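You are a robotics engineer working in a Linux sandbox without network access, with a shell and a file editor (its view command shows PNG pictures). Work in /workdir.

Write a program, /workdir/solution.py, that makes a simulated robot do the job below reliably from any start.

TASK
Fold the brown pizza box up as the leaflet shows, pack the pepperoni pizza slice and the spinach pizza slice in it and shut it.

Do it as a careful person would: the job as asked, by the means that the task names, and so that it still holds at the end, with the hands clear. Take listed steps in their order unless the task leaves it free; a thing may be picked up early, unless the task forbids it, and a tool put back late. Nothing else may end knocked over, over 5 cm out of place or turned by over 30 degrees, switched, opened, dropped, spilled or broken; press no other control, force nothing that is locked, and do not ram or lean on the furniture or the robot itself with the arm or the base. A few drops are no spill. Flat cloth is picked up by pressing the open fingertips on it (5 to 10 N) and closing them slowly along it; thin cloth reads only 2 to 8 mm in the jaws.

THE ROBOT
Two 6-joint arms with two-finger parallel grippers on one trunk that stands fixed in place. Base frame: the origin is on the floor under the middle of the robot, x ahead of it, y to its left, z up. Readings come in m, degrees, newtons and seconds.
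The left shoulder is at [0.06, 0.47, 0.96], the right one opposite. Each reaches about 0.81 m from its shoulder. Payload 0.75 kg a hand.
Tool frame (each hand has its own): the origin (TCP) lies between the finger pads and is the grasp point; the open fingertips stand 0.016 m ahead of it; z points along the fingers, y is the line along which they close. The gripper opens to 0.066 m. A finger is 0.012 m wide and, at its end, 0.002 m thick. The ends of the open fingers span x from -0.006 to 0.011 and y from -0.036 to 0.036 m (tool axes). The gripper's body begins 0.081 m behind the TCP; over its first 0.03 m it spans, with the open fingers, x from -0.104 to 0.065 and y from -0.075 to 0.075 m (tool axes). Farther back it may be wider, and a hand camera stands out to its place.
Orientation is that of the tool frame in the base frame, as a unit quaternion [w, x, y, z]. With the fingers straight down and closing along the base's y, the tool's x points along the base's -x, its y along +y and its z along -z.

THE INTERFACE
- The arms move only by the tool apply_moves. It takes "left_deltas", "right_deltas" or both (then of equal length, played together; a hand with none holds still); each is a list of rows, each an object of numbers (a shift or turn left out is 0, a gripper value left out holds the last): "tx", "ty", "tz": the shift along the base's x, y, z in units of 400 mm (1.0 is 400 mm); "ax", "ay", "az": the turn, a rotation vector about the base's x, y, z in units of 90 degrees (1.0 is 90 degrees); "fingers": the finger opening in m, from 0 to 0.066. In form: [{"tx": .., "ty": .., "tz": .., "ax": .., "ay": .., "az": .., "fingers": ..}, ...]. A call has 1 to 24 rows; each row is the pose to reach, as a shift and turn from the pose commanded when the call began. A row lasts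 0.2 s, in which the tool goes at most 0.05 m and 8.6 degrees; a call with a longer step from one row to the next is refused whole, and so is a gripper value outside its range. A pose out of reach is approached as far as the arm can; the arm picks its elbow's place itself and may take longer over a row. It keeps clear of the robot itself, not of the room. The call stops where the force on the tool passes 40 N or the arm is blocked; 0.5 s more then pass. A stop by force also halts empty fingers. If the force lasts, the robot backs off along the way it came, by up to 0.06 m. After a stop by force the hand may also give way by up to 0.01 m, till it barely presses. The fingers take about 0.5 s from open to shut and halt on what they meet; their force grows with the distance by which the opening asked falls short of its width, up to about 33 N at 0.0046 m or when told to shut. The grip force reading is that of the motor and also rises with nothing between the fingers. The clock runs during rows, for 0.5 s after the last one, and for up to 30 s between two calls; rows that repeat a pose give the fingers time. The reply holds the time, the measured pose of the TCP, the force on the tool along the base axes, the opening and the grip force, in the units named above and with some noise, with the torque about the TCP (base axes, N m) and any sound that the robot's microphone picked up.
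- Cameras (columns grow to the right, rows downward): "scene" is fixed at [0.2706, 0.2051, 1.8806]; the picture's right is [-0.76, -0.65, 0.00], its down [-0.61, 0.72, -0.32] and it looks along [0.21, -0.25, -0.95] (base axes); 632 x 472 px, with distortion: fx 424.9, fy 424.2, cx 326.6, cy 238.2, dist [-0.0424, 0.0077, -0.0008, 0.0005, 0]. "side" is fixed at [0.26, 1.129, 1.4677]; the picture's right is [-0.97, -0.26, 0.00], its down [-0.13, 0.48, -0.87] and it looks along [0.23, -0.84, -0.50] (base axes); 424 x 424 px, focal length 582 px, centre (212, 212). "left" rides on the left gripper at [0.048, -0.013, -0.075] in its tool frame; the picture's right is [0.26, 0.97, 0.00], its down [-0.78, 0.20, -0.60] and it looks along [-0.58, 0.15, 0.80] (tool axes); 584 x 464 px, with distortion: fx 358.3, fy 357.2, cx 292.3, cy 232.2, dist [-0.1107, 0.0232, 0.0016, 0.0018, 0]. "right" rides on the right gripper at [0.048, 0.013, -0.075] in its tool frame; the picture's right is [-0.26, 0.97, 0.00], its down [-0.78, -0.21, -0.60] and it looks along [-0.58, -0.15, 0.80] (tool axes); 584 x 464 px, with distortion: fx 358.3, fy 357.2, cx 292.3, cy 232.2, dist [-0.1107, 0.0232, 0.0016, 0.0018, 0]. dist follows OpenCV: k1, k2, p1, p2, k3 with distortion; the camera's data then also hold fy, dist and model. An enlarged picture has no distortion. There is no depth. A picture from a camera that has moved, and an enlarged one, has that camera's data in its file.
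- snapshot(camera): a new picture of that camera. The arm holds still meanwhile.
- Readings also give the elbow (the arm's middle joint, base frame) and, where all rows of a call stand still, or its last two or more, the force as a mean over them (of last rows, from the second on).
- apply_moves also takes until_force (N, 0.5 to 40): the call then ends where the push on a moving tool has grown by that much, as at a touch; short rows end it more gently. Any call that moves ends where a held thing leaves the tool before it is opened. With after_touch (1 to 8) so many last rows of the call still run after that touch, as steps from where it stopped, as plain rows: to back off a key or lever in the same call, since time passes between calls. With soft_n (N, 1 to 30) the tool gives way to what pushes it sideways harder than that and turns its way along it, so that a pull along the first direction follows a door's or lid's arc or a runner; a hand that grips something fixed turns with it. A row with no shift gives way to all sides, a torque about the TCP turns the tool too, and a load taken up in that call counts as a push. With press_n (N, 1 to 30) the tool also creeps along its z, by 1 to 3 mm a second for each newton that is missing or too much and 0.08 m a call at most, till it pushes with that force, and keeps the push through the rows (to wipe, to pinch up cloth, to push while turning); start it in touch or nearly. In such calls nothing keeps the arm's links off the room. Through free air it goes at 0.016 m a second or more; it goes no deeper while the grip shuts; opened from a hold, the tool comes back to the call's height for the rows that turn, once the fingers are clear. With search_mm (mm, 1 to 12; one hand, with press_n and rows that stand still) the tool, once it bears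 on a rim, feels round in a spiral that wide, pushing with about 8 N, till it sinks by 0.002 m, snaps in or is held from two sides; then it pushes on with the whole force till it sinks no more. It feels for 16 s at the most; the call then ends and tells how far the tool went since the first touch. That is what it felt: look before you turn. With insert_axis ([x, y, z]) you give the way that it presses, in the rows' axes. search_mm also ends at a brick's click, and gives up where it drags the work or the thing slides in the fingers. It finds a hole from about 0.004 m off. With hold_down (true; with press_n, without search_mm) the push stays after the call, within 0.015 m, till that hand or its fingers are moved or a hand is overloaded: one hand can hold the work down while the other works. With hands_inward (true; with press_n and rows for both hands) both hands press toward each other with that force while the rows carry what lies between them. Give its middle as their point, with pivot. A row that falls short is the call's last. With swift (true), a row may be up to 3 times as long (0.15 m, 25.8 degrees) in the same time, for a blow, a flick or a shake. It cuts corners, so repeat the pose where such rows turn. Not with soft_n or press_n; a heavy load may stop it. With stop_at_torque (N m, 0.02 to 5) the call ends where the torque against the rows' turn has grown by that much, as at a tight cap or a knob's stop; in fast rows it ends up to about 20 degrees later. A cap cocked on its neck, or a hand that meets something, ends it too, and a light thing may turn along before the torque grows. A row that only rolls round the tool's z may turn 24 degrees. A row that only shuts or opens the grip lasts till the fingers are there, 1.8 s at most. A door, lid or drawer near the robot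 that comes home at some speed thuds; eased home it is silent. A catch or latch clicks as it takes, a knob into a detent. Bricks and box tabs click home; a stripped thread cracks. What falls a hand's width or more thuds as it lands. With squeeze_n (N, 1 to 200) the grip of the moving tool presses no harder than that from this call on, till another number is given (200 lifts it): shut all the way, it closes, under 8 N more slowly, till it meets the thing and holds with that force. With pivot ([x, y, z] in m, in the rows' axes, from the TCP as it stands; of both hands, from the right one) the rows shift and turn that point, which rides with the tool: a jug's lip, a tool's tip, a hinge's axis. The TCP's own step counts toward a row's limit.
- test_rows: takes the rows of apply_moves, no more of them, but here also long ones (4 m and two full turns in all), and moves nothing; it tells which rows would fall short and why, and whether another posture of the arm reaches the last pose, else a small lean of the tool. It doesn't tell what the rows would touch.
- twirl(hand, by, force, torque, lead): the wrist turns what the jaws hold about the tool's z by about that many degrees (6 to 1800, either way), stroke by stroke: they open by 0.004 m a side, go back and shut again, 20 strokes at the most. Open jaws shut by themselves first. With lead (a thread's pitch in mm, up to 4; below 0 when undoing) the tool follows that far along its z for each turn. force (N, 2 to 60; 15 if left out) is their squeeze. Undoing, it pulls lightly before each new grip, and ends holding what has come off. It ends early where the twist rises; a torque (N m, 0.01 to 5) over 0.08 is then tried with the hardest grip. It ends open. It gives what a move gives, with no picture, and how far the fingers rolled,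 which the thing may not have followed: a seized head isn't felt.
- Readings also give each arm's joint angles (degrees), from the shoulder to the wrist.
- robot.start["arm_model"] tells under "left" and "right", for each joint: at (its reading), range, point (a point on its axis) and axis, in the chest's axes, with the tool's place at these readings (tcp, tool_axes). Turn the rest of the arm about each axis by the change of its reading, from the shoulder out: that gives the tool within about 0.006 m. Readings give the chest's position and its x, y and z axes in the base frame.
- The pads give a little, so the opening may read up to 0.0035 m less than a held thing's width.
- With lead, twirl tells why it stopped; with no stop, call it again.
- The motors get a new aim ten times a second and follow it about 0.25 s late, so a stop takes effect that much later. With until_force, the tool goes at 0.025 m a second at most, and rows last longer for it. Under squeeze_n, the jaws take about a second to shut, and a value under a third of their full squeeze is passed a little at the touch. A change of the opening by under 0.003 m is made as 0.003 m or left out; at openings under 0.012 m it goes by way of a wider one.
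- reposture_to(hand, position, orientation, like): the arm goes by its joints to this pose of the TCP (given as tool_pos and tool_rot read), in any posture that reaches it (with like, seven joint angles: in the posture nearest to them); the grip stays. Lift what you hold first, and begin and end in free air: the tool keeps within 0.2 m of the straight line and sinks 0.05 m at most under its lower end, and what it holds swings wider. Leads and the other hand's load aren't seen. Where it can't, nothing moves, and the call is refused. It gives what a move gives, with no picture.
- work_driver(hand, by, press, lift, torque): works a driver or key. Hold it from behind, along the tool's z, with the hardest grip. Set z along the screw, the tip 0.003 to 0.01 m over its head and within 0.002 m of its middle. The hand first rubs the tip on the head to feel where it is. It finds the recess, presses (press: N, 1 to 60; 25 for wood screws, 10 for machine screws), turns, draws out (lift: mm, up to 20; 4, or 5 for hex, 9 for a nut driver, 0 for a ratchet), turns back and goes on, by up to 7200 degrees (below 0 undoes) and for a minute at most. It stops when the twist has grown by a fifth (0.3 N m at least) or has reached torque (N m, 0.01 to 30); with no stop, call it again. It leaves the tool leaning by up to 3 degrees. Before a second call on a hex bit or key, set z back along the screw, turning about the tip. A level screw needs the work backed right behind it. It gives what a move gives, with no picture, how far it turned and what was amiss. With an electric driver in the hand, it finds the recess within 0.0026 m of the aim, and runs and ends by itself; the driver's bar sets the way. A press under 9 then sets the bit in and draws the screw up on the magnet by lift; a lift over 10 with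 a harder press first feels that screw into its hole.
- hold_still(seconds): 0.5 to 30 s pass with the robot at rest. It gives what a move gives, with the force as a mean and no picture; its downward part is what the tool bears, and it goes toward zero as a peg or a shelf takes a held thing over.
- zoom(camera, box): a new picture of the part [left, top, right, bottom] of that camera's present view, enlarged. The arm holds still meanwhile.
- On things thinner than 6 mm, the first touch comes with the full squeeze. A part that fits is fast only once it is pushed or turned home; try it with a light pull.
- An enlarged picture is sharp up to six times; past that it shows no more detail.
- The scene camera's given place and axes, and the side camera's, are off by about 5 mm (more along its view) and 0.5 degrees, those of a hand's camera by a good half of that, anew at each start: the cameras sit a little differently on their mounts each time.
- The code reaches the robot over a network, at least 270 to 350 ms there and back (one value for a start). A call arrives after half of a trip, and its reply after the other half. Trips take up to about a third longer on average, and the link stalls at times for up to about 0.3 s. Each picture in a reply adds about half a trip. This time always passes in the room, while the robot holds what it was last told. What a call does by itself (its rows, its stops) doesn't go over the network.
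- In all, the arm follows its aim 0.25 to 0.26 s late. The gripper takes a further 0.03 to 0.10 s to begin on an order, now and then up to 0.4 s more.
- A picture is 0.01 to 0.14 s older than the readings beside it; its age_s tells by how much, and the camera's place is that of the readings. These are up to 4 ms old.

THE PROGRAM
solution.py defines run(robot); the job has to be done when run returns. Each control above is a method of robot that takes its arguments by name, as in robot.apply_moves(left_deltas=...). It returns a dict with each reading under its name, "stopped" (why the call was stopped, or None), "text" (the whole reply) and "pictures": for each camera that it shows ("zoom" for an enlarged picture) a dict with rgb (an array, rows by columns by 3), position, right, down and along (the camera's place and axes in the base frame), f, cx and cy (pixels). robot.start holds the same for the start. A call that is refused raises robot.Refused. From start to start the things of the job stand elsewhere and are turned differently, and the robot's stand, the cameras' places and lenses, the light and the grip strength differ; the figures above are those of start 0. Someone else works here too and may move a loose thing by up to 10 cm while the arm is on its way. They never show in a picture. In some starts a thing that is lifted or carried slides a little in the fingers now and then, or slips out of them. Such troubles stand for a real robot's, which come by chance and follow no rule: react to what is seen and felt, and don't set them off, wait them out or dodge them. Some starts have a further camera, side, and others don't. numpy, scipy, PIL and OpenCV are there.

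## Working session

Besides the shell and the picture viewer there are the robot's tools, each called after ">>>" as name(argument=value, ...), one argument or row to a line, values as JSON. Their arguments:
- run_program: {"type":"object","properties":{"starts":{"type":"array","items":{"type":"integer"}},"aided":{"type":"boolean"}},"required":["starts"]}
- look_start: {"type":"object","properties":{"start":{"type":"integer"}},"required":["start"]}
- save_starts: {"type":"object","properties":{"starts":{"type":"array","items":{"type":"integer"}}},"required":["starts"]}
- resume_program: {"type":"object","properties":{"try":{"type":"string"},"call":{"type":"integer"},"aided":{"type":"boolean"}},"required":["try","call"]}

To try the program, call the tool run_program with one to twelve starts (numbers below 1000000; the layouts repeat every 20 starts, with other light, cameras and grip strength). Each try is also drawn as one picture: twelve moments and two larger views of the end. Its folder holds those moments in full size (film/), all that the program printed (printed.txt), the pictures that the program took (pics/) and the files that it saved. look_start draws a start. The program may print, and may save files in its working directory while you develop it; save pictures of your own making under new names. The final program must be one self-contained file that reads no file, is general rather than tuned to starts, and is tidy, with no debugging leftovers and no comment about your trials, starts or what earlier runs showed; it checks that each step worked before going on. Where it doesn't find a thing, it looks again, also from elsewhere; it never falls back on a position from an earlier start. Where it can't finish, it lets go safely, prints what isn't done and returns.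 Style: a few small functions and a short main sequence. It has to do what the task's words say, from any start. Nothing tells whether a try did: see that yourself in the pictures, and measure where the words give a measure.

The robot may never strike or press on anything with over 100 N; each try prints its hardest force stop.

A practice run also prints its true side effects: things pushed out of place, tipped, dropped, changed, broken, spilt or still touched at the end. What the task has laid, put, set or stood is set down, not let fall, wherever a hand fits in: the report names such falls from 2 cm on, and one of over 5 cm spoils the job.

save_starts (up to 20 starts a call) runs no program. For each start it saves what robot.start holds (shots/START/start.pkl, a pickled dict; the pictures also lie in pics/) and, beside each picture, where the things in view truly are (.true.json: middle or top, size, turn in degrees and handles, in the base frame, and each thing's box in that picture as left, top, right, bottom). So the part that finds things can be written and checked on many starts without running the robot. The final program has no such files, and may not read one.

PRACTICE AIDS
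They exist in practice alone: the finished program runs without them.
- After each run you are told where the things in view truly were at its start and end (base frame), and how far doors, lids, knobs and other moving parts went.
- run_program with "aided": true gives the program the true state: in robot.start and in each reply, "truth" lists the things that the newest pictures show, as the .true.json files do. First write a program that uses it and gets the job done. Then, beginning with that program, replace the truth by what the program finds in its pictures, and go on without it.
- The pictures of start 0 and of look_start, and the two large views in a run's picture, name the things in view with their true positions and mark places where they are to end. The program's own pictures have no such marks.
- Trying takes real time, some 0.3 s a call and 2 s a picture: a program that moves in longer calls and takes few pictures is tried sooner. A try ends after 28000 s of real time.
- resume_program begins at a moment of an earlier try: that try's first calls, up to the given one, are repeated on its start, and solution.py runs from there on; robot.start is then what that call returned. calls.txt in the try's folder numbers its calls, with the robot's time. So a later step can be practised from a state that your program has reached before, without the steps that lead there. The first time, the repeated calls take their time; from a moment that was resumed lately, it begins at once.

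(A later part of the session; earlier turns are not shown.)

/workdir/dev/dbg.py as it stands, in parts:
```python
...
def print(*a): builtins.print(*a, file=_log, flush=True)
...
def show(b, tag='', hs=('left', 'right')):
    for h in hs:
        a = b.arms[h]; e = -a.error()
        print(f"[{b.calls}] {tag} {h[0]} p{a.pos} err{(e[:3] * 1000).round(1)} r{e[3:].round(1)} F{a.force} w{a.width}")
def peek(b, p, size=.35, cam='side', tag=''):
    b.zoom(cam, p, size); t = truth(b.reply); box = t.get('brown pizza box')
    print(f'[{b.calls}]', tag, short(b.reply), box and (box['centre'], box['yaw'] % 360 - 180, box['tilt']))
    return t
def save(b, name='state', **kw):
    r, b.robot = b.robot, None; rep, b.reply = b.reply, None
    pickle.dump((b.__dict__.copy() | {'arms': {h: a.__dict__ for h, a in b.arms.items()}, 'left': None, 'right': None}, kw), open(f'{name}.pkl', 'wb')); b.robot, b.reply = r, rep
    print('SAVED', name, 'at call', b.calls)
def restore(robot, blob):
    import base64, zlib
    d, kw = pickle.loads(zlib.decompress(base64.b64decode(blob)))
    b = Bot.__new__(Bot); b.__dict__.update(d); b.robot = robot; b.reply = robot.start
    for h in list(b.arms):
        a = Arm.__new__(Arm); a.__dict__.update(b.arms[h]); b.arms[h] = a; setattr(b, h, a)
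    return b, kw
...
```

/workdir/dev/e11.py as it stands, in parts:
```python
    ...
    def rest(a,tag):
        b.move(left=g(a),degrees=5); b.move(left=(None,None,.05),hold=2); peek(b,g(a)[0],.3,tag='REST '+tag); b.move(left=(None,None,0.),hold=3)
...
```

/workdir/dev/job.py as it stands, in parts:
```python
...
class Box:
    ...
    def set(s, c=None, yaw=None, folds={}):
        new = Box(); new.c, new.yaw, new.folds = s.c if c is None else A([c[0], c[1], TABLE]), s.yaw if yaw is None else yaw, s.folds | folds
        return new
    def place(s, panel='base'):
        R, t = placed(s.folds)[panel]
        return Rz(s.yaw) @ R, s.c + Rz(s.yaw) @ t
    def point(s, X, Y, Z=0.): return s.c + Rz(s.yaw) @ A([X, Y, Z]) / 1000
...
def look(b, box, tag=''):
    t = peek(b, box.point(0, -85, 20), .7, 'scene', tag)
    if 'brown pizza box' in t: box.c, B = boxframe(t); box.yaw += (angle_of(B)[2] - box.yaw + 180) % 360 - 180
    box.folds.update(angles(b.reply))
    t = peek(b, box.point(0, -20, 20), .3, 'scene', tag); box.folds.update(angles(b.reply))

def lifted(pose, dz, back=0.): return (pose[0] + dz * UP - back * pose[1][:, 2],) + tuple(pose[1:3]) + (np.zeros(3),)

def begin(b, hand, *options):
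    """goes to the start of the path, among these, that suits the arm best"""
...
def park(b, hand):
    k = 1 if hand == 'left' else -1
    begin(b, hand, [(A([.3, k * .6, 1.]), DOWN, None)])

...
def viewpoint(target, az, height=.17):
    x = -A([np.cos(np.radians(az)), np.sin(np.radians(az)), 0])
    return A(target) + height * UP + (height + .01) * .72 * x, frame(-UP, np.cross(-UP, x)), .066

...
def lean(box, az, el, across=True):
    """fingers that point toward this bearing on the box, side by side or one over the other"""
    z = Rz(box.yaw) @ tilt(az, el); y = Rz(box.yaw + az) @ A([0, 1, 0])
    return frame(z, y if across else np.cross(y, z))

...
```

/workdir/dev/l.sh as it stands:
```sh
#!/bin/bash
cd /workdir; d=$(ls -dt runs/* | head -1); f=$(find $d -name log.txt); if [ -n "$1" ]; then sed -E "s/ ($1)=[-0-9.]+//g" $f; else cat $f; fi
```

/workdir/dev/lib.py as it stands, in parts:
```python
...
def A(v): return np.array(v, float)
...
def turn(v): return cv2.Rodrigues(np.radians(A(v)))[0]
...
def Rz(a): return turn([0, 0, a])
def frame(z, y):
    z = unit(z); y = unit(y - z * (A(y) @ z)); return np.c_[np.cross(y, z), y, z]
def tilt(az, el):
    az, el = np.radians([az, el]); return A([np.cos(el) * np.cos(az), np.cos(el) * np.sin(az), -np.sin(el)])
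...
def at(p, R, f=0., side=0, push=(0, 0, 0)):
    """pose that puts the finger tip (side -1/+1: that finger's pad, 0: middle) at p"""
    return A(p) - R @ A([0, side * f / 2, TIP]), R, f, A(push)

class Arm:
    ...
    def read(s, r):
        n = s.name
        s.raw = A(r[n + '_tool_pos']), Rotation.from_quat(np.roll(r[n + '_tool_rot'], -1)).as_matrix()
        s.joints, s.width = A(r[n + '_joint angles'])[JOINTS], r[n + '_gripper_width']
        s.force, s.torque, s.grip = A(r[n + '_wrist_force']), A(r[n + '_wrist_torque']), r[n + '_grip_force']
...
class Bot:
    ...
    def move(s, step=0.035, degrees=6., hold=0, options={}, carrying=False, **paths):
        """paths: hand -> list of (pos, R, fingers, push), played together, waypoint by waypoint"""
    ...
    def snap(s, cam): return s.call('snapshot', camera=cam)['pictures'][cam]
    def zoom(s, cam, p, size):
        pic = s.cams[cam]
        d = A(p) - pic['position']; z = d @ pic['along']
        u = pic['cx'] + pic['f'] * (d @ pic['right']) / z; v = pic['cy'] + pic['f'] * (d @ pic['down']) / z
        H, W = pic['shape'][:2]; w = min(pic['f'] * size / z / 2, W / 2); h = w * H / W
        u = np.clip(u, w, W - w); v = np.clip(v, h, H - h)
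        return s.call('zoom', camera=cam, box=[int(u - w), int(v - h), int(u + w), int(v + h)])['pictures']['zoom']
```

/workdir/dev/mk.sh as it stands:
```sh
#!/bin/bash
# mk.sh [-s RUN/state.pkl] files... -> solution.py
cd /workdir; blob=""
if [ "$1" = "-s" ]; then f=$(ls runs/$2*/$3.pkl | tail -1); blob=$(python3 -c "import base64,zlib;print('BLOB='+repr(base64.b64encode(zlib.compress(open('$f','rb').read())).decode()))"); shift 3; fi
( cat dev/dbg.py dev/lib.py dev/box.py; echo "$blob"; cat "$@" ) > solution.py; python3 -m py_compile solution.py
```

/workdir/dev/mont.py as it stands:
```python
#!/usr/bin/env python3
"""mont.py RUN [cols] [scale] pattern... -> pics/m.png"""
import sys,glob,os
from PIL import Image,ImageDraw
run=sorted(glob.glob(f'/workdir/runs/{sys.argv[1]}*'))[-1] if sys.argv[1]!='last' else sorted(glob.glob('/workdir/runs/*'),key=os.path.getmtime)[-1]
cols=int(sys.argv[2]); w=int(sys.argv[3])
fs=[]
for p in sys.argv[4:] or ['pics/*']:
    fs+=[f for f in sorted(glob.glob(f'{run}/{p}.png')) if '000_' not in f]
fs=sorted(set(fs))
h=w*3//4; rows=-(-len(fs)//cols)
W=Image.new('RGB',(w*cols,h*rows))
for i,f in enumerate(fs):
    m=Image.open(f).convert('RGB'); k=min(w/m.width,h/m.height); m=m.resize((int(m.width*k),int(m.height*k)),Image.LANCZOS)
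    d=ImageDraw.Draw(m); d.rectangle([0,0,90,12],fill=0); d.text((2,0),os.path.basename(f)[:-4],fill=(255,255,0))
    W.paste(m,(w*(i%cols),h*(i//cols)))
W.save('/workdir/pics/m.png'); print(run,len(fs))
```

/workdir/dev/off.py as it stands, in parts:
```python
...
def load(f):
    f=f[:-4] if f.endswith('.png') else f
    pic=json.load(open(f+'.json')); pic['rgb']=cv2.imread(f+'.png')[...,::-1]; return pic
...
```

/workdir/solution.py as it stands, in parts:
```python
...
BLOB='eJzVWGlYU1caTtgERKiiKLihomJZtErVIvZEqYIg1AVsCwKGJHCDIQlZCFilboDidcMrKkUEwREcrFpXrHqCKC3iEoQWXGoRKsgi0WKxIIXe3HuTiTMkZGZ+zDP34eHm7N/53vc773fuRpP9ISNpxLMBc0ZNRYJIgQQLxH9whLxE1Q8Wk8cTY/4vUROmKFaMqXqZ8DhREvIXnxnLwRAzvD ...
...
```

>>> resume_program(
  try="043_start12",
  call=256,
  aided=true,
)

```text
start 12: the program ran to its end; ended at 587 s after 75 calls; force stops 0; side effects: none; picture: runs/045_start12/film.png
truly, at the start (base frame, m): brown pizza box middle [0.466, 0.235, 0.741], turned -179.0 degrees; pepperoni pizza slice middle [0.537, -0.281, 0.763], turned -80.0 degrees; brown pizza box inside top [0.466, 0.233, 0.743], turned -179.0 degrees; spinach pizza slice middle [0.672, -0.264, 0.763], turned -87.0 degrees; brown pizza box right back ear middle [0.354, 0.111, 0.741], turned to 0.0 degrees (shut 90.0, open 0.0); brown pizza box right side middle [0.35, 0.232, 0.741], turned to 0.0 degrees (shut 90.0, open 0.0); brown pizza box back wall middle [0.469, 0.114, 0.741], turned to -0.0 degrees (shut 90.0, open 0.0); brown pizza box right lid wing middle [0.366, -0.008, 0.741], turned to 0.0 degrees (shut 90.0, open 0.0); brown pizza box lid middle [0.472, -0.002, 0.741], turned to 0.0 degrees (shut 90.0, open 0.0); brown pizza box right front ear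 middle [0.347, 0.354, 0.741], turned to -0.0 degrees (shut 90.0, open 0.0); brown pizza box left back ear middle [0.584, 0.117, 0.741], turned to 0.0 degrees (shut 90.0, open 0.0); brown pizza box front wall middle [0.463, 0.355, 0.741], turned to -0.0 degrees (shut 90.0, open 0.0); brown pizza box left side middle [0.582, 0.237, 0.741], turned to 0.0 degrees (shut 90.0, open 0.0); brown pizza box wall top middle [0.462, 0.383, 0.741], turned to -0.0 degrees (shut 90.0, open 0.0); brown pizza box left lid wing middle [0.578, -0.002, 0.741], turned to 0.0 degrees (shut 90.0, open 0.0); brown pizza box lid flap middle [0.475, -0.113, 0.741], turned to 0.0 degrees (shut 90.0, open 0.0)
truly, at the end (base frame, m): brown pizza box middle [0.406, 0.057, 0.741], turned -2.0 degrees; pepperoni pizza slice middle [0.537, -0.281, 0.763], turned -80.0 degrees; brown pizza box inside top [0.406, 0.059, 0.743], turned -2.0 degrees; spinach pizza slice middle [0.672, -0.264, 0.763], turned -87.0 degrees; brown pizza box lid flap middle [0.416, 0.315, 0.914], turned to 66.8 degrees (shut 90.0, open 0.0); brown pizza box left lid wing middle [0.318, 0.253, 0.844], turned to 64.3 degrees (shut 90.0, open 0.0); brown pizza box lid middle [0.414, 0.259, 0.83], turned to 18.1 degrees (shut 90.0, open 0.0); brown pizza box right lid wing middle [0.508, 0.246, 0.844], turned to 64.2 degrees (shut 90.0, open 0.0)
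truly, parts that move: brown pizza box right back ear turns from 90 (shut) to 0 (open) degrees: 0 at the start, 0 to 157.6 on the way, 92.7 at the end; brown pizza box right side turns from 90 (shut) to 0 (open) degrees: 0 at the start, 0 to 89.3 on the way, 89.1 at the end; brown pizza box back wall turns from 90 (shut) to 0 (open) degrees: -0 at the start, -0.2 to 90.6 on the way, 28 at the end; brown pizza box right lid wing turns from 90 (shut) to 0 (open) degrees: 0 at the start, -0.4 to 112.3 on the way, 64.2 at the end; brown pizza box lid turns from 90 (shut) to 0 (open) degrees: 0 at the start, 0 to 42.3 on the way, 18.1 at the end; brown pizza box right front ear turns from 90 (shut) to 0 (open) degrees: -0 at the start, -0 to 90.9 on the way, 89.6 at the end; brown pizza box left back ear turns from 90 (shut) to 0 (open) degrees: 0 at the start, 0 to 90.1 on the way, 87.6 at the end; brown pizza box front wall turns from 90 (shut) to 0 (open) degrees: -0 at the start, -0 to 90.6 on the way, 89.4 at the end
```

```bash
cd /workdir; dev/l.sh 'lfe|rfe|ls|rs|fw|wt|iw' | grep -v "  r p\[" | cut -c1-160; python3 dev/mont.py last 5 320 'pics/*zoom'
```

```text
[243] press r p[ 0.4161 -0.0449  0.8093] err[1.4 2.8 4.4] r[ 0.5 -0.9  0.9] F[-7.  -6.5 20.7] w0.0603
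[247] down l p[0.4671 0.1494 0.7842] err[-0.  -1.2 -1. ] r[0.1 0.1 0.2] F[ 14.  -10.6  -4.5] w0.0561
[248] shut l p[0.4662 0.1493 0.7844] err[-0.9 -1.3 -0.8] r[-0.1 -0.   0.1] F[ 9.4 -7.  -4.3] w0.0073
[250] bent l p[0.4924 0.1091 0.7839] err[-0.9  2.1 -0.3] r[ 0.5  0.1 -2.7] F[-15.2  13.7   3.9] w0.0036
[251]  lbe=86.3 llw=0.8 rbe=157.6 rlw=0.6 ([0.408, 0.057, 0.741], 176.0, 0)
[255]  lbe=86.3 llw=0.8 rbe=92.8 rlw=0.6 ([0.407, 0.057, 0.741], 177.0, 0)
[256]  lbe=86.3 rbe=92.8 rlw=0.6 ([0.407, 0.057, 0.741], 177.0, 0)
[259]  l p[0.3124 0.3548 0.7445] err[-1.   0.6  0. ] r[0.1 0.4 0.2] F[-4.5  0.7  5.6] w0.0657
[261]  l p[0.3113 0.3128 0.8549] err[ 0.1  1.6 -0.4] r[0.2 0.2 0.4] F[-1.5  1.4 -7.9] w0.0659
[262]  bw=16.4 lbe=86.3 llw=0.8 l=13.0 rbe=92.8 rlw=0.6 ([0.407, 0.057, 0.743], 177.0, 1)
[264]  bw=46.3 lbe=86.3 llw=1.2 l=13.5 rbe=92.8 rlw=0.6 ([0.407, 0.057, 0.743], 177.0, 1)
[266]  l p[0.2997 0.0356 0.9121] err[3.  1.  1.2] r[ 0.1 -0.1  0.5] F[-3.5  5.7  2.3] w0.0659
[267]  bw=90.6 lbe=90.1 llw=3.9 l=42.3 lf=-4.7 rbe=92.8 rlw=0.6 ([0.407, 0.056, 0.743], 177.0, 1)
[270]  bw=40.9 lbe=87.6 llw=1.5 l=19.2 lf=-1.1 rbe=92.8 rlw=0.6 ([0.407, 0.057, 0.741], 177.0, 0)
[271]  lbe=87.6 llw=1.5 l=19.2 lf=-1.1 rbe=92.8 ([0.407, 0.057, 0.741], 177.0, 0)
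SAVED s10 at call 271
[275] down l p[0.3083 0.2732 0.91  ] err[1.  0.1 0.8] r[-0.3 -0.3  0.4] F[2.8 0.  5.3] w0.0561
[276] shut l p[0.3066 0.2732 0.9083] err[-0.7  0.1 -0.9] r[ 0.   0.1 -0.1] F[ 0.  -1.2  0.2] w0.0019
[278] bent l p[0.3406 0.2528 0.9202] err[ 0.7 -0.6  0.7] r[-0.2 -0.2 -1.1] F[-6.   3.1 -0.2] w0.0019
[278] bent r p[ 0.4176 -0.0447  0.8089] err[2.9 3.  4. ] r[ 0.3 -1.5  1.4] F[-0.9 -1.3 19.4] w0.0605
[279]  bw=39.1 lbe=87.6 llw=113.2 l=19.7 lf=-1.1 rbe=92.7 rlw=0.6 ([0.407, 0.056, 0.742], 178.0, 0)
[283]  bw=38.9 lbe=87.6 llw=64.4 l=18.7 lf=-1.0 rbe=92.7 rlw=0.6 ([0.407, 0.057, 0.741], 178.0, 0)
[284]  lbe=87.6 llw=64.4 l=18.7 lf=-1.0 rbe=92.7 ([0.407, 0.057, 0.741], 178.0, 0)
[288] down l p[0.5267 0.2711 0.906 ] err[1.3 0.2 1.8] r[-0.3 -0.2  0.2] F[ 3.  -0.1  4.3] w0.0559
[289] shut l p[0.5265 0.2723 0.9035] err[ 1.1  1.4 -0.7] r[ 0.1 -0.2  0.2] F[4.3 0.4 4.6] w0.0019
[291] bent l p[0.4939 0.257  0.9163] err[2.6 2.8 0.8] r[-0.2  0.1  1.7] F[13.8 -3.3 -1.9] w0.0019
[291] bent r p[ 0.4178 -0.0448  0.8087] err[3.1 2.9 3.8] r[ 0.3 -1.6  1.7] F[-1.2 -2.2 20.9] w0.0603
[292]  bw=40.1 llw=64.4 l=16.1 lf=-13.7 rbe=92.7 rlw=112.3 ([0.406, 0.057, 0.742], 178.0, 1)
[296]  bw=40.8 lbe=87.6 l=15.4 lf=-1.4 rbe=92.7 rlw=64.2 ([0.406, 0.057, 0.741], 178.0, 0)
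[297]  lbe=87.6 l=15.4 lf=-1.4 rbe=92.7 rlw=64.2 ([0.406, 0.057, 0.741], 178.0, 0)
SAVED s11 at call 297
[301] down l p[0.3796 0.3085 0.9473] err[-0.2 -0.1  0.1] r[-0.1 -0.1  0.1] F[1.9 0.  3.4] w0.0559
[302] shut l p[0.3795 0.3086 0.9468] err[-0.3 -0.  -0.4] r[-0.  -0.2 -0. ] F[-5.1  0.7  0.5] w0.0019
[304] bent l p[0.3809 0.3285 0.8745] err[0.5 1.5 0.7] r[-0.  -0.4  0.3] F[-5.7  6.8  4. ] w0.0019
[304] bent r p[ 0.4178 -0.0444  0.8087] err[3.1 3.3 3.8] r[ 0.3 -1.5  1.5] F[-0.5  0.2 20.4] w0.0605
[305]  bw=16.8 llw=64.3 l=17.8 lf=116.7 rbe=92.7 rlw=64.2 ([0.406, 0.057, 0.741], 178.0, 0)
[309]  lbe=87.6 llw=64.3 l=18.6 lf=66.8 rbe=92.7 rlw=64.2 ([0.406, 0.057, 0.741], 178.0, 0)
[310]  llw=64.3 l=18.6 lf=66.8 rbe=92.7 rlw=64.2 ([0.406, 0.057, 0.741], 178.0, 0)
[314]  llw=64.3 l=18.1 lf=66.8 rlw=64.2 ([0.406, 0.057, 0.741], 178.0, 0)
[315]  llw=64.3 l=18.1 lf=66.8 rlw=64.2 ([0.406, 0.057, 0.741], 178.0, 0)
SAVED s12 at call 315
/workdir/runs/045_start12 20
```

```bash
cd /workdir
tail -3 runs/045*/calls.txt | cut -c1-200; python3 - <<'E'
import json,numpy as np
for s in range(20):
    T={t['name']:t for t in json.load(open(f'/workdir/shots/{s}/pics/000_scene.true.json'))['things']}
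    o=[]
    for n,t in T.items():
        if 'slice' in n or 'board' in n:
            c=t.get('centre') or t.get('top'); o.append(f"{n[:4]} {c[0]:.3f} {c[1]:.3f} yaw {t.get('yaw')} r={np.hypot(c[0]-.06,c[1]+.47):.3f}")
    print(s,' | '.join(o))
print([t for n,t in T.items() if 'slice' in n]); print(list(T))
E
```

```text
329 585.9 s reposture_to
330 586.2 s zoom
331 586.7 s zoom
0 pepp 0.587 -0.312 yaw -53.0 r=0.550 | spin 0.699 -0.235 yaw -60.0 r=0.681
1 pepp 0.433 -0.236 yaw -91.0 r=0.440 | spin 0.568 -0.247 yaw -98.0 r=0.555 | serv 0.501 -0.242 yaw -94.0 r=0.496
2 pepp 0.517 -0.273 yaw -104.0 r=0.498 | spin 0.647 -0.313 yaw -111.0 r=0.608
3 pepp 0.574 -0.250 yaw -71.0 r=0.559 | spin 0.705 -0.212 yaw -78.0 r=0.695
4 pepp 0.515 -0.286 yaw -72.0 r=0.491 | spin 0.646 -0.250 yaw -79.0 r=0.626
5 pepp 0.535 -0.265 yaw -101.0 r=0.517 | spin 0.667 -0.298 yaw -108.0 r=0.631
6 pepp 0.487 -0.310 yaw -68.0 r=0.456 | spin 0.616 -0.266 yaw -75.0 r=0.592
7 pepp 0.524 -0.237 yaw -94.0 r=0.519 | spin 0.658 -0.254 yaw -101.0 r=0.636
8 pepp 0.567 -0.254 yaw -89.0 r=0.551 | spin 0.703 -0.257 yaw -96.0 r=0.677
9 pepp 0.599 -0.297 yaw -76.0 r=0.566 | spin 0.732 -0.271 yaw -83.0 r=0.701
10 pepp 0.478 -0.234 yaw -116.0 r=0.480 | spin 0.597 -0.301 yaw -123.0 r=0.563 | serv 0.537 -0.267 yaw -119.0 r=0.518
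11 pepp 0.572 -0.321 yaw -64.0 r=0.533 | spin 0.697 -0.267 yaw -71.0 r=0.669
12 pepp 0.537 -0.281 yaw -80.0 r=0.513 | spin 0.672 -0.264 yaw -87.0 r=0.646
13 pepp 0.527 -0.287 yaw -91.0 r=0.502 | spin 0.663 -0.296 yaw -98.0 r=0.628
14 pepp 0.478 -0.302 yaw -74.0 r=0.450 | spin 0.611 -0.272 yaw -81.0 r=0.585 | serv 0.544 -0.287 yaw -77.0 r=0.517
15 pepp 0.500 -0.280 yaw -104.0 r=0.479 | spin 0.630 -0.319 yaw -111.0 r=0.590
16 pepp 0.454 -0.224 yaw -106.0 r=0.464 | spin 0.583 -0.268 yaw -113.0 r=0.561
17 pepp 0.544 -0.265 yaw -81.0 r=0.526 | spin 0.679 -0.251 yaw -88.0 r=0.657
18 pepp 0.527 -0.322 yaw -74.0 r=0.490 | spin 0.659 -0.292 yaw -81.0 r=0.625
19 pepp 0.524 -0.323 yaw -61.0 r=0.487 | spin 0.645 -0.263 yaw -68.0 r=0.621
[{'name': 'pepperoni pizza slice', 'centre': [0.524, -0.323, 0.763], 'size': [0.052, 0.1, 0.022], 'yaw': -61.0, 'tilt': 0, 'foot_top_z': [0.752, 0.773], 'box': [399, 146, 449, 182]}, {'name': 'spinach pizza slice', 'centre': [0.645, -0.263, 0.763], 'size': [0.052, 0.1, 0.022], 'yaw': -68.0, 'tilt': 0, 'foot_top_z': [0.752, 0.773], 'box': [342, 121, 392, 160]}]
['brown pizza box', 'pepperoni pizza slice', 'brown pizza box inside', 'spinach pizza slice', 'brown pizza box right side', 'brown pizza box right back ear', 'brown pizza box right front ear', 'brown pizza box back wall', 'brown pizza box right lid wing', 'brown pizza box front wall', 'brown pizza box wall top', 'brown pizza box lid', 'brown pizza box inner wall']
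```

```bash
cd /workdir; cat > dev/e26.py <<'E'
def run(robot):
    b,k=restore(robot,BLOB); box=Box(); box.__dict__=k['box']
    b.zoom('scene',A([.6,-.27,.76]),.35); b.zoom('side',A([.6,-.27,.76]),.35)
    begin(b,'right',[viewpoint(A([.6,-.27,.76]),0,.14)]); b.snap('right')
    begin(b,'right',[viewpoint(A([.6,-.27,.76]),90,.14)]); b.snap('right')
E
dev/mk.sh -s 045 s12 dev/flat.py dev/job.py dev/e26.py; python3 dev/mock.py q; python3 -c "
import json
for t in json.load(open('/workdir/shots/1/pics/000_scene.true.json'))['things']:
    if 'serv' in t['name'] or 'inside' in t['name']: print(t)"
```

```text
{'name': 'brown pizza box inside', 'top': [0.552, 0.246, 0.743], 'size': [0.156, 0.156], 'yaw': 168.0}
{'name': 'serving board', 'centre': [0.501, -0.242, 0.746], 'size': [0.12, 0.26, 0.012], 'yaw': -94.0, 'tilt': 0, 'foot_top_z': [0.74, 0.752], 'box': [335, 259, 445, 359]}Traceback (most recent call last):
  File "/workdir/dev/mock.py", line 37, in <module>
    G['run'](R); builtins.print('mock ok')
    ~~~~~~~~^^^
  File "<string>", line 526, in run
  File "<string>", line 239, in zoom
KeyError: 'pictures'
```

>>> resume_program(
  try="045_start12",
  call=331,
  aided=true,
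)

```text
start 12: the program ran to its end; ended at 594 s after 6 calls; force stops 0; side effects: none; picture: runs/046_start12/film.png
truly, at the start (base frame, m): brown pizza box middle [0.466, 0.235, 0.741], turned -179.0 degrees; pepperoni pizza slice middle [0.537, -0.281, 0.763], turned -80.0 degrees; brown pizza box inside top [0.466, 0.233, 0.743], turned -179.0 degrees; spinach pizza slice middle [0.672, -0.264, 0.763], turned -87.0 degrees; brown pizza box right back ear middle [0.354, 0.111, 0.741], turned to 0.0 degrees (shut 90.0, open 0.0); brown pizza box right side middle [0.35, 0.232, 0.741], turned to 0.0 degrees (shut 90.0, open 0.0); brown pizza box back wall middle [0.469, 0.114, 0.741], turned to -0.0 degrees (shut 90.0, open 0.0); brown pizza box right lid wing middle [0.366, -0.008, 0.741], turned to 0.0 degrees (shut 90.0, open 0.0); brown pizza box lid middle [0.472, -0.002, 0.741], turned to 0.0 degrees (shut 90.0, open 0.0); brown pizza box right front ear middle [0.347, 0.354, 0.741], turned to -0.0 degrees (shut 90.0, open 0.0); brown pizza box left back ear middle [0.584, 0.117, 0.741], turned to 0.0 degrees (shut 90.0, open 0.0); brown pizza box front wall middle [0.463, 0.355, 0.741], turned to -0.0 degrees (shut 90.0, open 0.0); brown pizza box left side middle [0.582, 0.237, 0.741], turned to 0.0 degrees (shut 90.0, open 0.0); brown pizza box wall top middle [0.462, 0.383, 0.741], turned to -0.0 degrees (shut 90.0, open 0.0); brown pizza box left lid wing middle [0.578, -0.002, 0.741], turned to 0.0 degrees (shut 90.0, open 0.0); brown pizza box lid flap middle [0.475, -0.113, 0.741], turned to 0.0 degrees (shut 90.0, open 0.0)
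truly, at the end (base frame, m): brown pizza box middle [0.406, 0.057, 0.741], turned -2.0 degrees; pepperoni pizza slice middle [0.537, -0.281, 0.763], turned -80.0 degrees; brown pizza box inside top [0.406, 0.059, 0.743], turned -2.0 degrees; spinach pizza slice middle [0.672, -0.264, 0.763], turned -87.0 degrees; serving board middle [0.604, -0.273, 0.746], turned -83.0 degrees; brown pizza box lid flap middle [0.416, 0.315, 0.914], turned to 66.8 degrees (shut 90.0, open 0.0); brown pizza box left lid wing middle [0.318, 0.253, 0.844], turned to 64.3 degrees (shut 90.0, open 0.0); brown pizza box lid middle [0.414, 0.259, 0.83], turned to 18.1 degrees (shut 90.0, open 0.0); brown pizza box wall top middle [0.403, -0.036, 0.79], turned to 86.6 degrees (shut 90.0, open 0.0); brown pizza box front wall middle [0.402, -0.04, 0.766], turned to 89.4 degrees (shut 90.0, open 0.0); brown pizza box inner wall middle [0.403, -0.033, 0.766], turned to 92.5 degrees (shut 90.0, open 0.0); brown pizza box right lid wing middle [0.508, 0.246, 0.844], turned to 64.2 degrees (shut 90.0, open 0.0)
truly, parts that move: brown pizza box right back ear turns from 90 (shut) to 0 (open) degrees: 0 at the start, 0 to 157.6 on the way, 92.7 at the end; brown pizza box right side turns from 90 (shut) to 0 (open) degrees: 0 at the start, 0 to 89.3 on the way, 89.1 at the end; brown pizza box back wall turns from 90 (shut) to 0 (open) degrees: -0 at the start, -0.2 to 90.6 on the way, 28 at the end; brown pizza box right lid wing turns from 90 (shut) to 0 (open) degrees: 0 at the start, -0.4 to 112.3 on the way, 64.2 at the end; brown pizza box lid turns from 90 (shut) to 0 (open) degrees: 0 at the start, 0 to 42.3 on the way, 18.1 at the end; brown pizza box right front ear turns from 90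 (shut) to 0 (open) degrees: -0 at the start, -0 to -0 on the way, -0 at the end; brown pizza box left back ear turns from 90 (shut) to 0 (open) degrees: 0 at the start, 0 to 90.1 on the way, 87.6 at the end; brown pizza box front wall turns from 90 (shut) to 0 (open) degrees: -0 at the start, -0 to 90.6 on the way, 89.4 at the end
```

```bash
cd /workdir; ls runs/046*/pics | grep png | tail -5; python3 dev/mont.py last 2 640 'pics/*zoom' 'pics/*right'
```

```text
387_zoom.png
388_zoom.png
389_zoom.png
391_right.png
394_right.png
/workdir/runs/046_start12 5
```

View /workdir/pics/m.png

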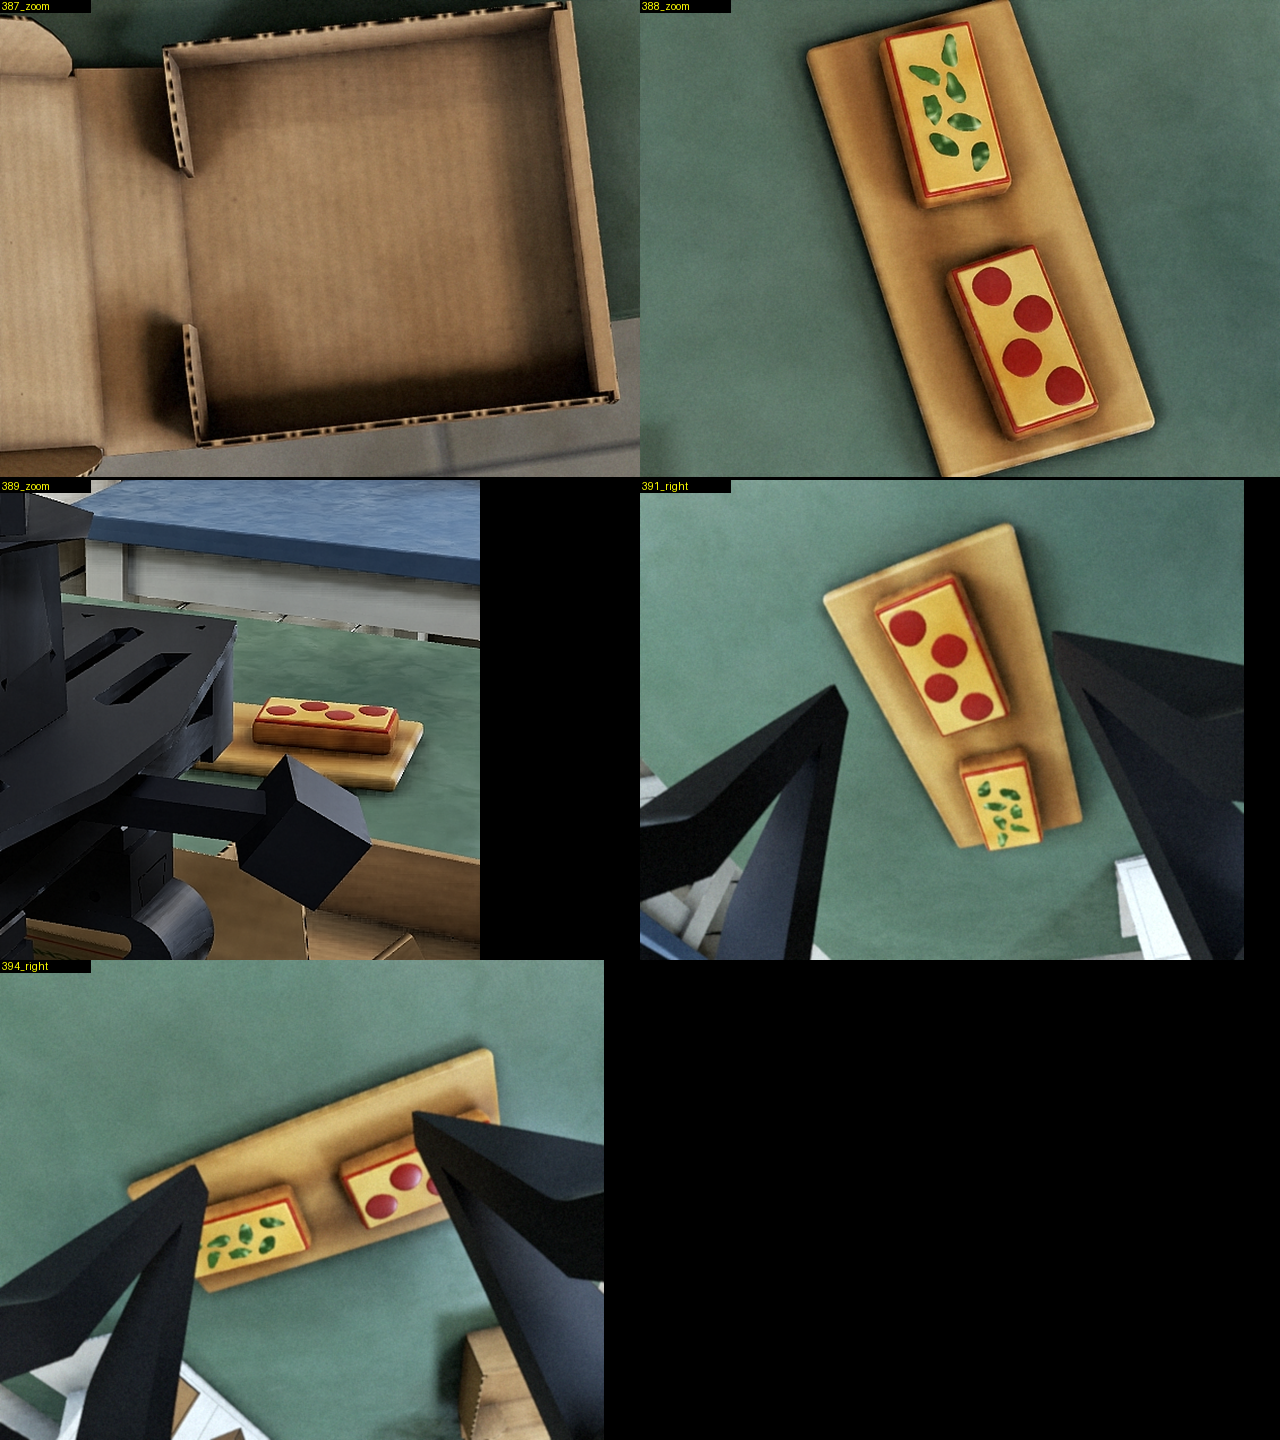

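```bash
cd /workdir; cat > dev/e27.py <<'E'
def pack(b, box, centre, az, X):
    def path(el, flip):
        def pose(c, az):
            R = frame(tilt(az, el), flip * Rz(az)[:, 1]); return at(c + R[:, 2] * .005 / -R[2, 2], R)[:2]
        take, put = pose(centre, az), pose(box.point(X, -5, 14), box.yaw - 90)
        return [lifted(take + (.066,), .06), take + (.066,), lifted(take + (None,), .09), lifted(put + (None,), .1), put, lifted(put + (None,), .1)]
    paths = [path(el, flip) for el in (75, 62, 50) for flip in (1, -1)]
    path = paths[begin(b, 'right', *paths)]
    b.move(right=path[0]); b.snap('right'); b.move(right=path[1], step=.015); show(b, 'down', ['right'])
    b.move(right=(None, None, 0.), options=dict(squeeze_n=4), hold=8); show(b, f'shut {b.right.grip}', ['right'])
    b.move(right=path[2], step=.015, carrying=True); show(b, f'up {b.right.grip}', ['right']); b.snap('right')
    b.move(right=path[3], step=.03, carrying=True); b.snap('right'); b.move(right=path[4], step=.012, carrying=True); show(b, f'put {b.right.grip}', ['right'])
    b.move(right=(None, None, .062), hold=3); b.move(right=path[5], step=.02); print([(t['centre'], t['yaw'], t['tilt']) for n, t in peek(b, box.point(0, 0, 0), .35, 'scene').items() if 'slice' in n])

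def swung(box, total):
    """the box with its lid brought round to this angle from lying flat"""
    wall = min(89, box.folds['back wall'] + (total - box.folds['back wall'] - box.folds['lid']) / 2)
    return box.set(folds={'back wall': wall, 'lid': total - wall})

def astride(box, total, j, el, out, flip, clear=0):
    """one finger on the lid and the other on the outside of a wing"""
    R, t = swung(box, total).place('lid'); psi = el + 90 - total; lean = R @ turn([0, -j * 25, 0])
    tool = frame(lean @ turn([-psi, 0, 0])[:, 2], flip * lean[:, 0])
    return at(t + R @ A([j * (82 + out), -280, 25 - clear - 6 * abs(np.sin(np.radians(psi)))]) / 1000, tool, .062, flip * j)

def tuck_wings(b, box):
    rest = box.folds['back wall'] + box.folds['lid']
    def far(flip):
        pose = lambda T, out, clear=0: astride(box, T, -1, min(45, T - 35), out, flip, clear)
        return [pose(rest, 30, 25)] + [pose(T, 30) for T in np.linspace(rest, 122, 6)], [pose(T, 0) for T in (124, 136, 146, 158)], [pose(158, 15, 10), pose(158, 20, 50)]
    def near(flip):
        pose = lambda T, out, clear=6: astride(box, T, 1, 90, out, flip, clear)
        return [pose(122, 40, 30), pose(122, 30)], [pose(T, 0) for T in (124, 136, 146, 158)], [pose(158, 15, 10), pose(158, 20, 50)]
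    paths = [far(1), far(-1)]; left = paths[begin(b, 'left', *(sum(p, []) for p in paths))]
    def tag(): show(b); peek(b, box.point(0, -40, 90), .4); b.zoom('scene', box.point(0, -40, 90), .4)
    b.move(left=left[0][0]); b.snap('left'); b.move(left=left[0], step=.02); tag()
    paths = [near(1), near(-1)]; right = paths[begin(b, 'right', *(sum(p, []) for p in paths))]
    b.move(right=right[0], step=.02); b.snap('right')
    b.move(left=left[1][0], right=right[1][0], step=.008); tag(); b.snap('right')
    b.move(left=left[1][1:3], right=right[1][1:3], step=.008); tag()
    b.move(left=left[1][3:], right=right[1][3:], step=.008); tag()
    b.move(left=left[2], right=right[2], step=.015); tag()

def run(robot):
    b,k=restore(robot,BLOB); box=Box(); box.__dict__=k['box']; box.folds['back wall']=28
    pack(b,box,A([.537,-.281,.763]),10,-39); pack(b,box,A([.672,-.264,.763]),3,39); park(b,'right'); look(b,box); save(b,'s13',box=box.__dict__)
    tuck_wings(b,box); park(b,'right'); park(b,'left'); look(b,box); save(b,'s14',box=box.__dict__)
E
sed -i 's/^Bot=G\[.Bot.\]; Bot.snap=lambda s,c: None/Bot=G["Bot"]; Bot.snap=lambda s,c: None; Bot.zoom=lambda s,*a: None/' dev/mock.py
dev/mk.sh -s 045 s12 dev/flat.py dev/job.py dev/e27.py; python3 dev/mock.py q
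```

```text
posture right 0 -infTraceback (most recent call last):
  File "/workdir/dev/mock.py", line 37, in <module>
    G['run'](R); builtins.print('mock ok')
    ~~~~~~~~^^^
  File "<string>", line 570, in run
  File "<string>", line 560, in tuck_wings
  File "<string>", line 359, in begin
sol.Failed: out of reach
```

```bash
cd /workdir; python3 - <<'E'
s=open('/workdir/dev/e27.py').read()
s=s.replace("""        pose = lambda T, out, clear=6: astride(box, T, 1, 90, out, flip, clear)
""","""        def pose(T, out, clear=0):
            R, t = swung(box, T).place('lid'); return at(t + R @ A([83 + out, -280, 25 - clear]) / 1000, lean(box, 135, 50) @ Rz(90 - 90 * flip))
""")
open('/workdir/dev/e27.py','w').write(s)
E
dev/mk.sh -s 045 s12 dev/flat.py dev/job.py dev/e27.py; python3 dev/mock.py q; grep -n "def lean" -A4 dev/job.py
```

```text
posture right 0 -inf
132:def lean(box, az, el, across=True):
133-    """fingers that point toward this bearing on the box, side by side or one over the other"""
134-    z = Rz(box.yaw) @ tilt(az, el); y = Rz(box.yaw + az) @ A([0, 1, 0])
135-    return frame(z, y if across else np.cross(y, z))
136-Traceback (most recent call last):
  File "/workdir/dev/mock.py", line 37, in <module>
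    G['run'](R); builtins.print('mock ok')
    ~~~~~~~~^^^
  File "<string>", line 571, in run
  File "<string>", line 561, in tuck_wings
  File "<string>", line 359, in begin
sol.Failed: out of reach
```

```bash
cd /workdir; sed -i 's/lean(box, 135, 50)/lean(box, -130, 50)/' dev/e27.py; dev/mk.sh -s 045 s12 dev/flat.py dev/job.py dev/e27.py; python3 dev/mock.py q
```

```text
mock ok
```

>>> resume_program(
  try="045_start12",
  call=331,
  aided=true,
)

```text
start 12: the program ran to its end; ended at 675 s after 57 calls; force stops 0; side effects: pizza box on the floor; pepperoni slice broken; picture: runs/047_start12/film.png
truly, at the start (base frame, m): brown pizza box middle [0.466, 0.235, 0.741], turned -179.0 degrees; pepperoni pizza slice middle [0.537, -0.281, 0.763], turned -80.0 degrees; brown pizza box inside top [0.466, 0.233, 0.743], turned -179.0 degrees; spinach pizza slice middle [0.672, -0.264, 0.763], turned -87.0 degrees; brown pizza box right back ear middle [0.354, 0.111, 0.741], turned to 0.0 degrees (shut 90.0, open 0.0); brown pizza box right side middle [0.35, 0.232, 0.741], turned to 0.0 degrees (shut 90.0, open 0.0); brown pizza box back wall middle [0.469, 0.114, 0.741], turned to -0.0 degrees (shut 90.0, open 0.0); brown pizza box right lid wing middle [0.366, -0.008, 0.741], turned to 0.0 degrees (shut 90.0, open 0.0); brown pizza box lid middle [0.472, -0.002, 0.741], turned to 0.0 degrees (shut 90.0, open 0.0); brown pizza box right front ear middle [0.347, 0.354, 0.741], turned to -0.0 degrees (shut 90.0, open 0.0); brown pizza box left back ear middle [0.584, 0.117, 0.741], turned to 0.0 degrees (shut 90.0, open 0.0); brown pizza box front wall middle [0.463, 0.355, 0.741], turned to -0.0 degrees (shut 90.0, open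 0.0); brown pizza box left side middle [0.582, 0.237, 0.741], turned to 0.0 degrees (shut 90.0, open 0.0); brown pizza box wall top middle [0.462, 0.383, 0.741], turned to -0.0 degrees (shut 90.0, open 0.0); brown pizza box left lid wing middle [0.578, -0.002, 0.741], turned to 0.0 degrees (shut 90.0, open 0.0); brown pizza box lid flap middle [0.475, -0.113, 0.741], turned to 0.0 degrees (shut 90.0, open 0.0)
truly, at the end (base frame, m): brown pizza box middle [0.331, -0.137, 0.025], turned -50.0 degrees; pepperoni pizza slice middle [0.537, -0.262, 0.761], turned -81.0 degrees; brown pizza box inside top [0.332, -0.135, 0.026], turned -50.0 degrees; spinach pizza slice middle [0.673, -0.249, 0.762], turned -88.0 degrees
truly, parts that move: brown pizza box right back ear turns from 90 (shut) to 0 (open) degrees: 0 at the start, 0 to 92.7 on the way, 92.3 at the end; brown pizza box right side turns from 90 (shut) to 0 (open) degrees: 0 at the start, 0 to 89.1 on the way, 89 at the end; brown pizza box back wall turns from 90 (shut) to 0 (open) degrees: -0 at the start, -0 to 48.5 on the way, 45.2 at the end; brown pizza box right lid wing turns from 90 (shut) to 0 (open) degrees: 0 at the start, 0 to 64.2 on the way, 64 at the end; brown pizza box lid turns from 90 (shut) to 0 (open) degrees: 0 at the start, 0 to 23.5 on the way, 23.4 at the end; brown pizza box right front ear turns from 90 (shut) to 0 (open) degrees: -0 at the start, -0 to 89.6 on the way, 89.6 at the end; brown pizza box left back ear turns from 90 (shut) to 0 (open) degrees: 0 at the start, 0 to 87.6 on the way, 87.3 at the end; brown pizza box front wall turns from 90 (shut) to 0 (open) degrees: -0 at the start, -0 to 89.4 on the way, 89.4 at the end
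```

```bash
cd /workdir; dev/l.sh 'lfe|rfe|fw|wt|iw|lbe|rbe' | cut -c1-170; python3 dev/mont.py last 5 320 'pics/*zoom' 'pics/*right' 'pics/*left'
```

```text
[319] down r p[ 0.5351 -0.2803  0.7813] err[2.9 1.6 9.2] r[ 0.1 -1.2  1. ] F[-7.6 -2.9 15.7] w0.0659
[320] shut 0.0 r p[ 0.5391 -0.2849  0.7802] err[ 6.9 -3.   8.1] r[ 0.2 -1.  -0.4] F[ 0.1 -0.6 11. ] w0.0302
[321] up 20.5 r p[ 0.5336 -0.2811  0.8656] err[1.4 0.8 3.5] r[ 0.2 -0.1 -0.3] F[ 1.1  0.9 -6.4] w0.0
[325] put 20.6 r p[0.4442 0.0566 0.7628] err[-0.8  0.9 -0.3] r[ 0.  -0.1  0.2] F[-10.4 -11.4   4.9] w0.0
[328]  bw=27.6 llw=64.3 ls=89.0 l=17.8 rlw=64.1 rs=88.9 ([0.411, 0.056, 0.741], -179.0, 0)
[([0.537, -0.262, 0.761], -81.0, 0), ([0.672, -0.264, 0.763], -87.0, 0)]
[333] down r p[ 0.6707 -0.2636  0.7833] err[ 3.6  0.7 11.2] r[-0.3 -1.1  0.7] F[-4.  -1.4 11.2] w0.0659
[334] shut 1.9 r p[ 0.6734 -0.2677  0.7824] err[ 6.3 -3.4 10.3] r[ 0.2 -1.4 -0. ] F[-0.9 -0.3 11.9] w0.0357
[335] up 15.6 r p[ 0.669  -0.2625  0.8678] err[1.9 1.8 5.7] r[ 0.2 -0.4 -0. ] F[ 0.6  0.9 -4.4] w0.0
[339] put 15.6 r p[0.3666 0.058  0.7632] err[-0.4 -0.5  0.1] r[-0.2  0.2 -0.2] F[-6.2 -8.   3.6] w0.0
[342]  bw=26.4 llw=64.2 ls=88.9 l=17.3 rs=88.9 ([0.4, 0.051, 0.741], 177.0, 0)
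[([0.537, -0.262, 0.761], -81.0, 0), ([0.673, -0.249, 0.762], -88.0, 0)]
[345]  llw=64.2 l=17.3 lf=66.7 rlw=64.1 ([0.4, 0.051, 0.741], 177.0, 0)
[346]  llw=64.2 l=17.3 lf=66.7 rlw=64.1 ([0.4, 0.051, 0.741], 177.0, 0)
SAVED s13 at call 346
[350]  l p[0.4927 0.0926 0.9044] err[-0.1  1.  -0.8] r[-0.3 -0.1 -0.1] F[-18.9   9.1   0. ] w0.0615
[350]  r p[ 0.2998 -0.5992  0.9945] err[-0.2  0.8 -5.5] r[0.6 0.7 0.2] F[ 4.3 -1.6 -0.6] w0.0615
[351]  bw=48.5 llw=64.2 ls=89.0 l=23.5 lf=66.6 rlw=64.0 rs=89.0 ([0.364, -0.061, 0.742], 157.0, 0)
[356]  l p[0.4641 0.0891 0.9021] err[ 1.5  0.6 -0.4] r[-0.  -0.1  0.1] F[18.3 -8.9 -2.6] w0.0615
[356]  r p[0.3118 0.0684 0.8989] err[0.7 1.8 2.6] r[ 0.4 -0.2  0.1] F[-3.6 -8.5  1.5] w0.0126
[357]  bw=47.6 llw=64.2 ls=89.0 l=23.4 lf=66.6 rlw=64.0 rs=89.0 ([0.358, -0.077, 0.742], 156.0, 0)
TEXT 360 ['heard: thud, thud']
[360]  l p[0.4599 0.0467 0.8653] err[-0.5  0.1 -0.1] r[-0.1  0.1 -0.1] F[-14.3   9.9   2.1] w0.0615
[360]  r p[0.3095 0.0296 0.8589] err[0.4 1.5 3.2] r[ 0.5 -0.2 -0.1] F[ 3.8 10.6 -3.9] w0.0
[361]   ([0.331, -0.136, 0.026], 130.0, 15)
[363]  l p[0.4602 0.0302 0.8423] err[ 1.  -0.9  1.1] r[-0.  -0.2  0.1] F[-9.9  6.3  3.1] w0.0615
[363]  r p[0.3073 0.0159 0.8295] err[-1.   1.4  0.4] r[ 0.2  0.1 -0.1] F[-0.4  1.1  3.4] w0.0
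[364]   ([0.331, -0.137, 0.025], 130.0, 14)
[366]  l p[0.4797 0.049  0.8835] err[-0.4  0.2 -4. ] r[ 0.4  0.7 -0. ] F[ 0.2 -0.3 -5.3] w0.0615
[366]  r p[0.2894 0.0358 0.8793] err[0.  1.5 3.9] r[ 0.5 -0.3  0. ] F[ 1.1  0.9 -6.7] w0.0
[367]   ([0.331, -0.137, 0.025], 130.0, 14)
[371]   ([0.331, -0.137, 0.025], 130.0, 14)
[372]   ([0.331, -0.137, 0.025], 130.0, 14)
SAVED s14 at call 372
/workdir/runs/047_start12 26
```

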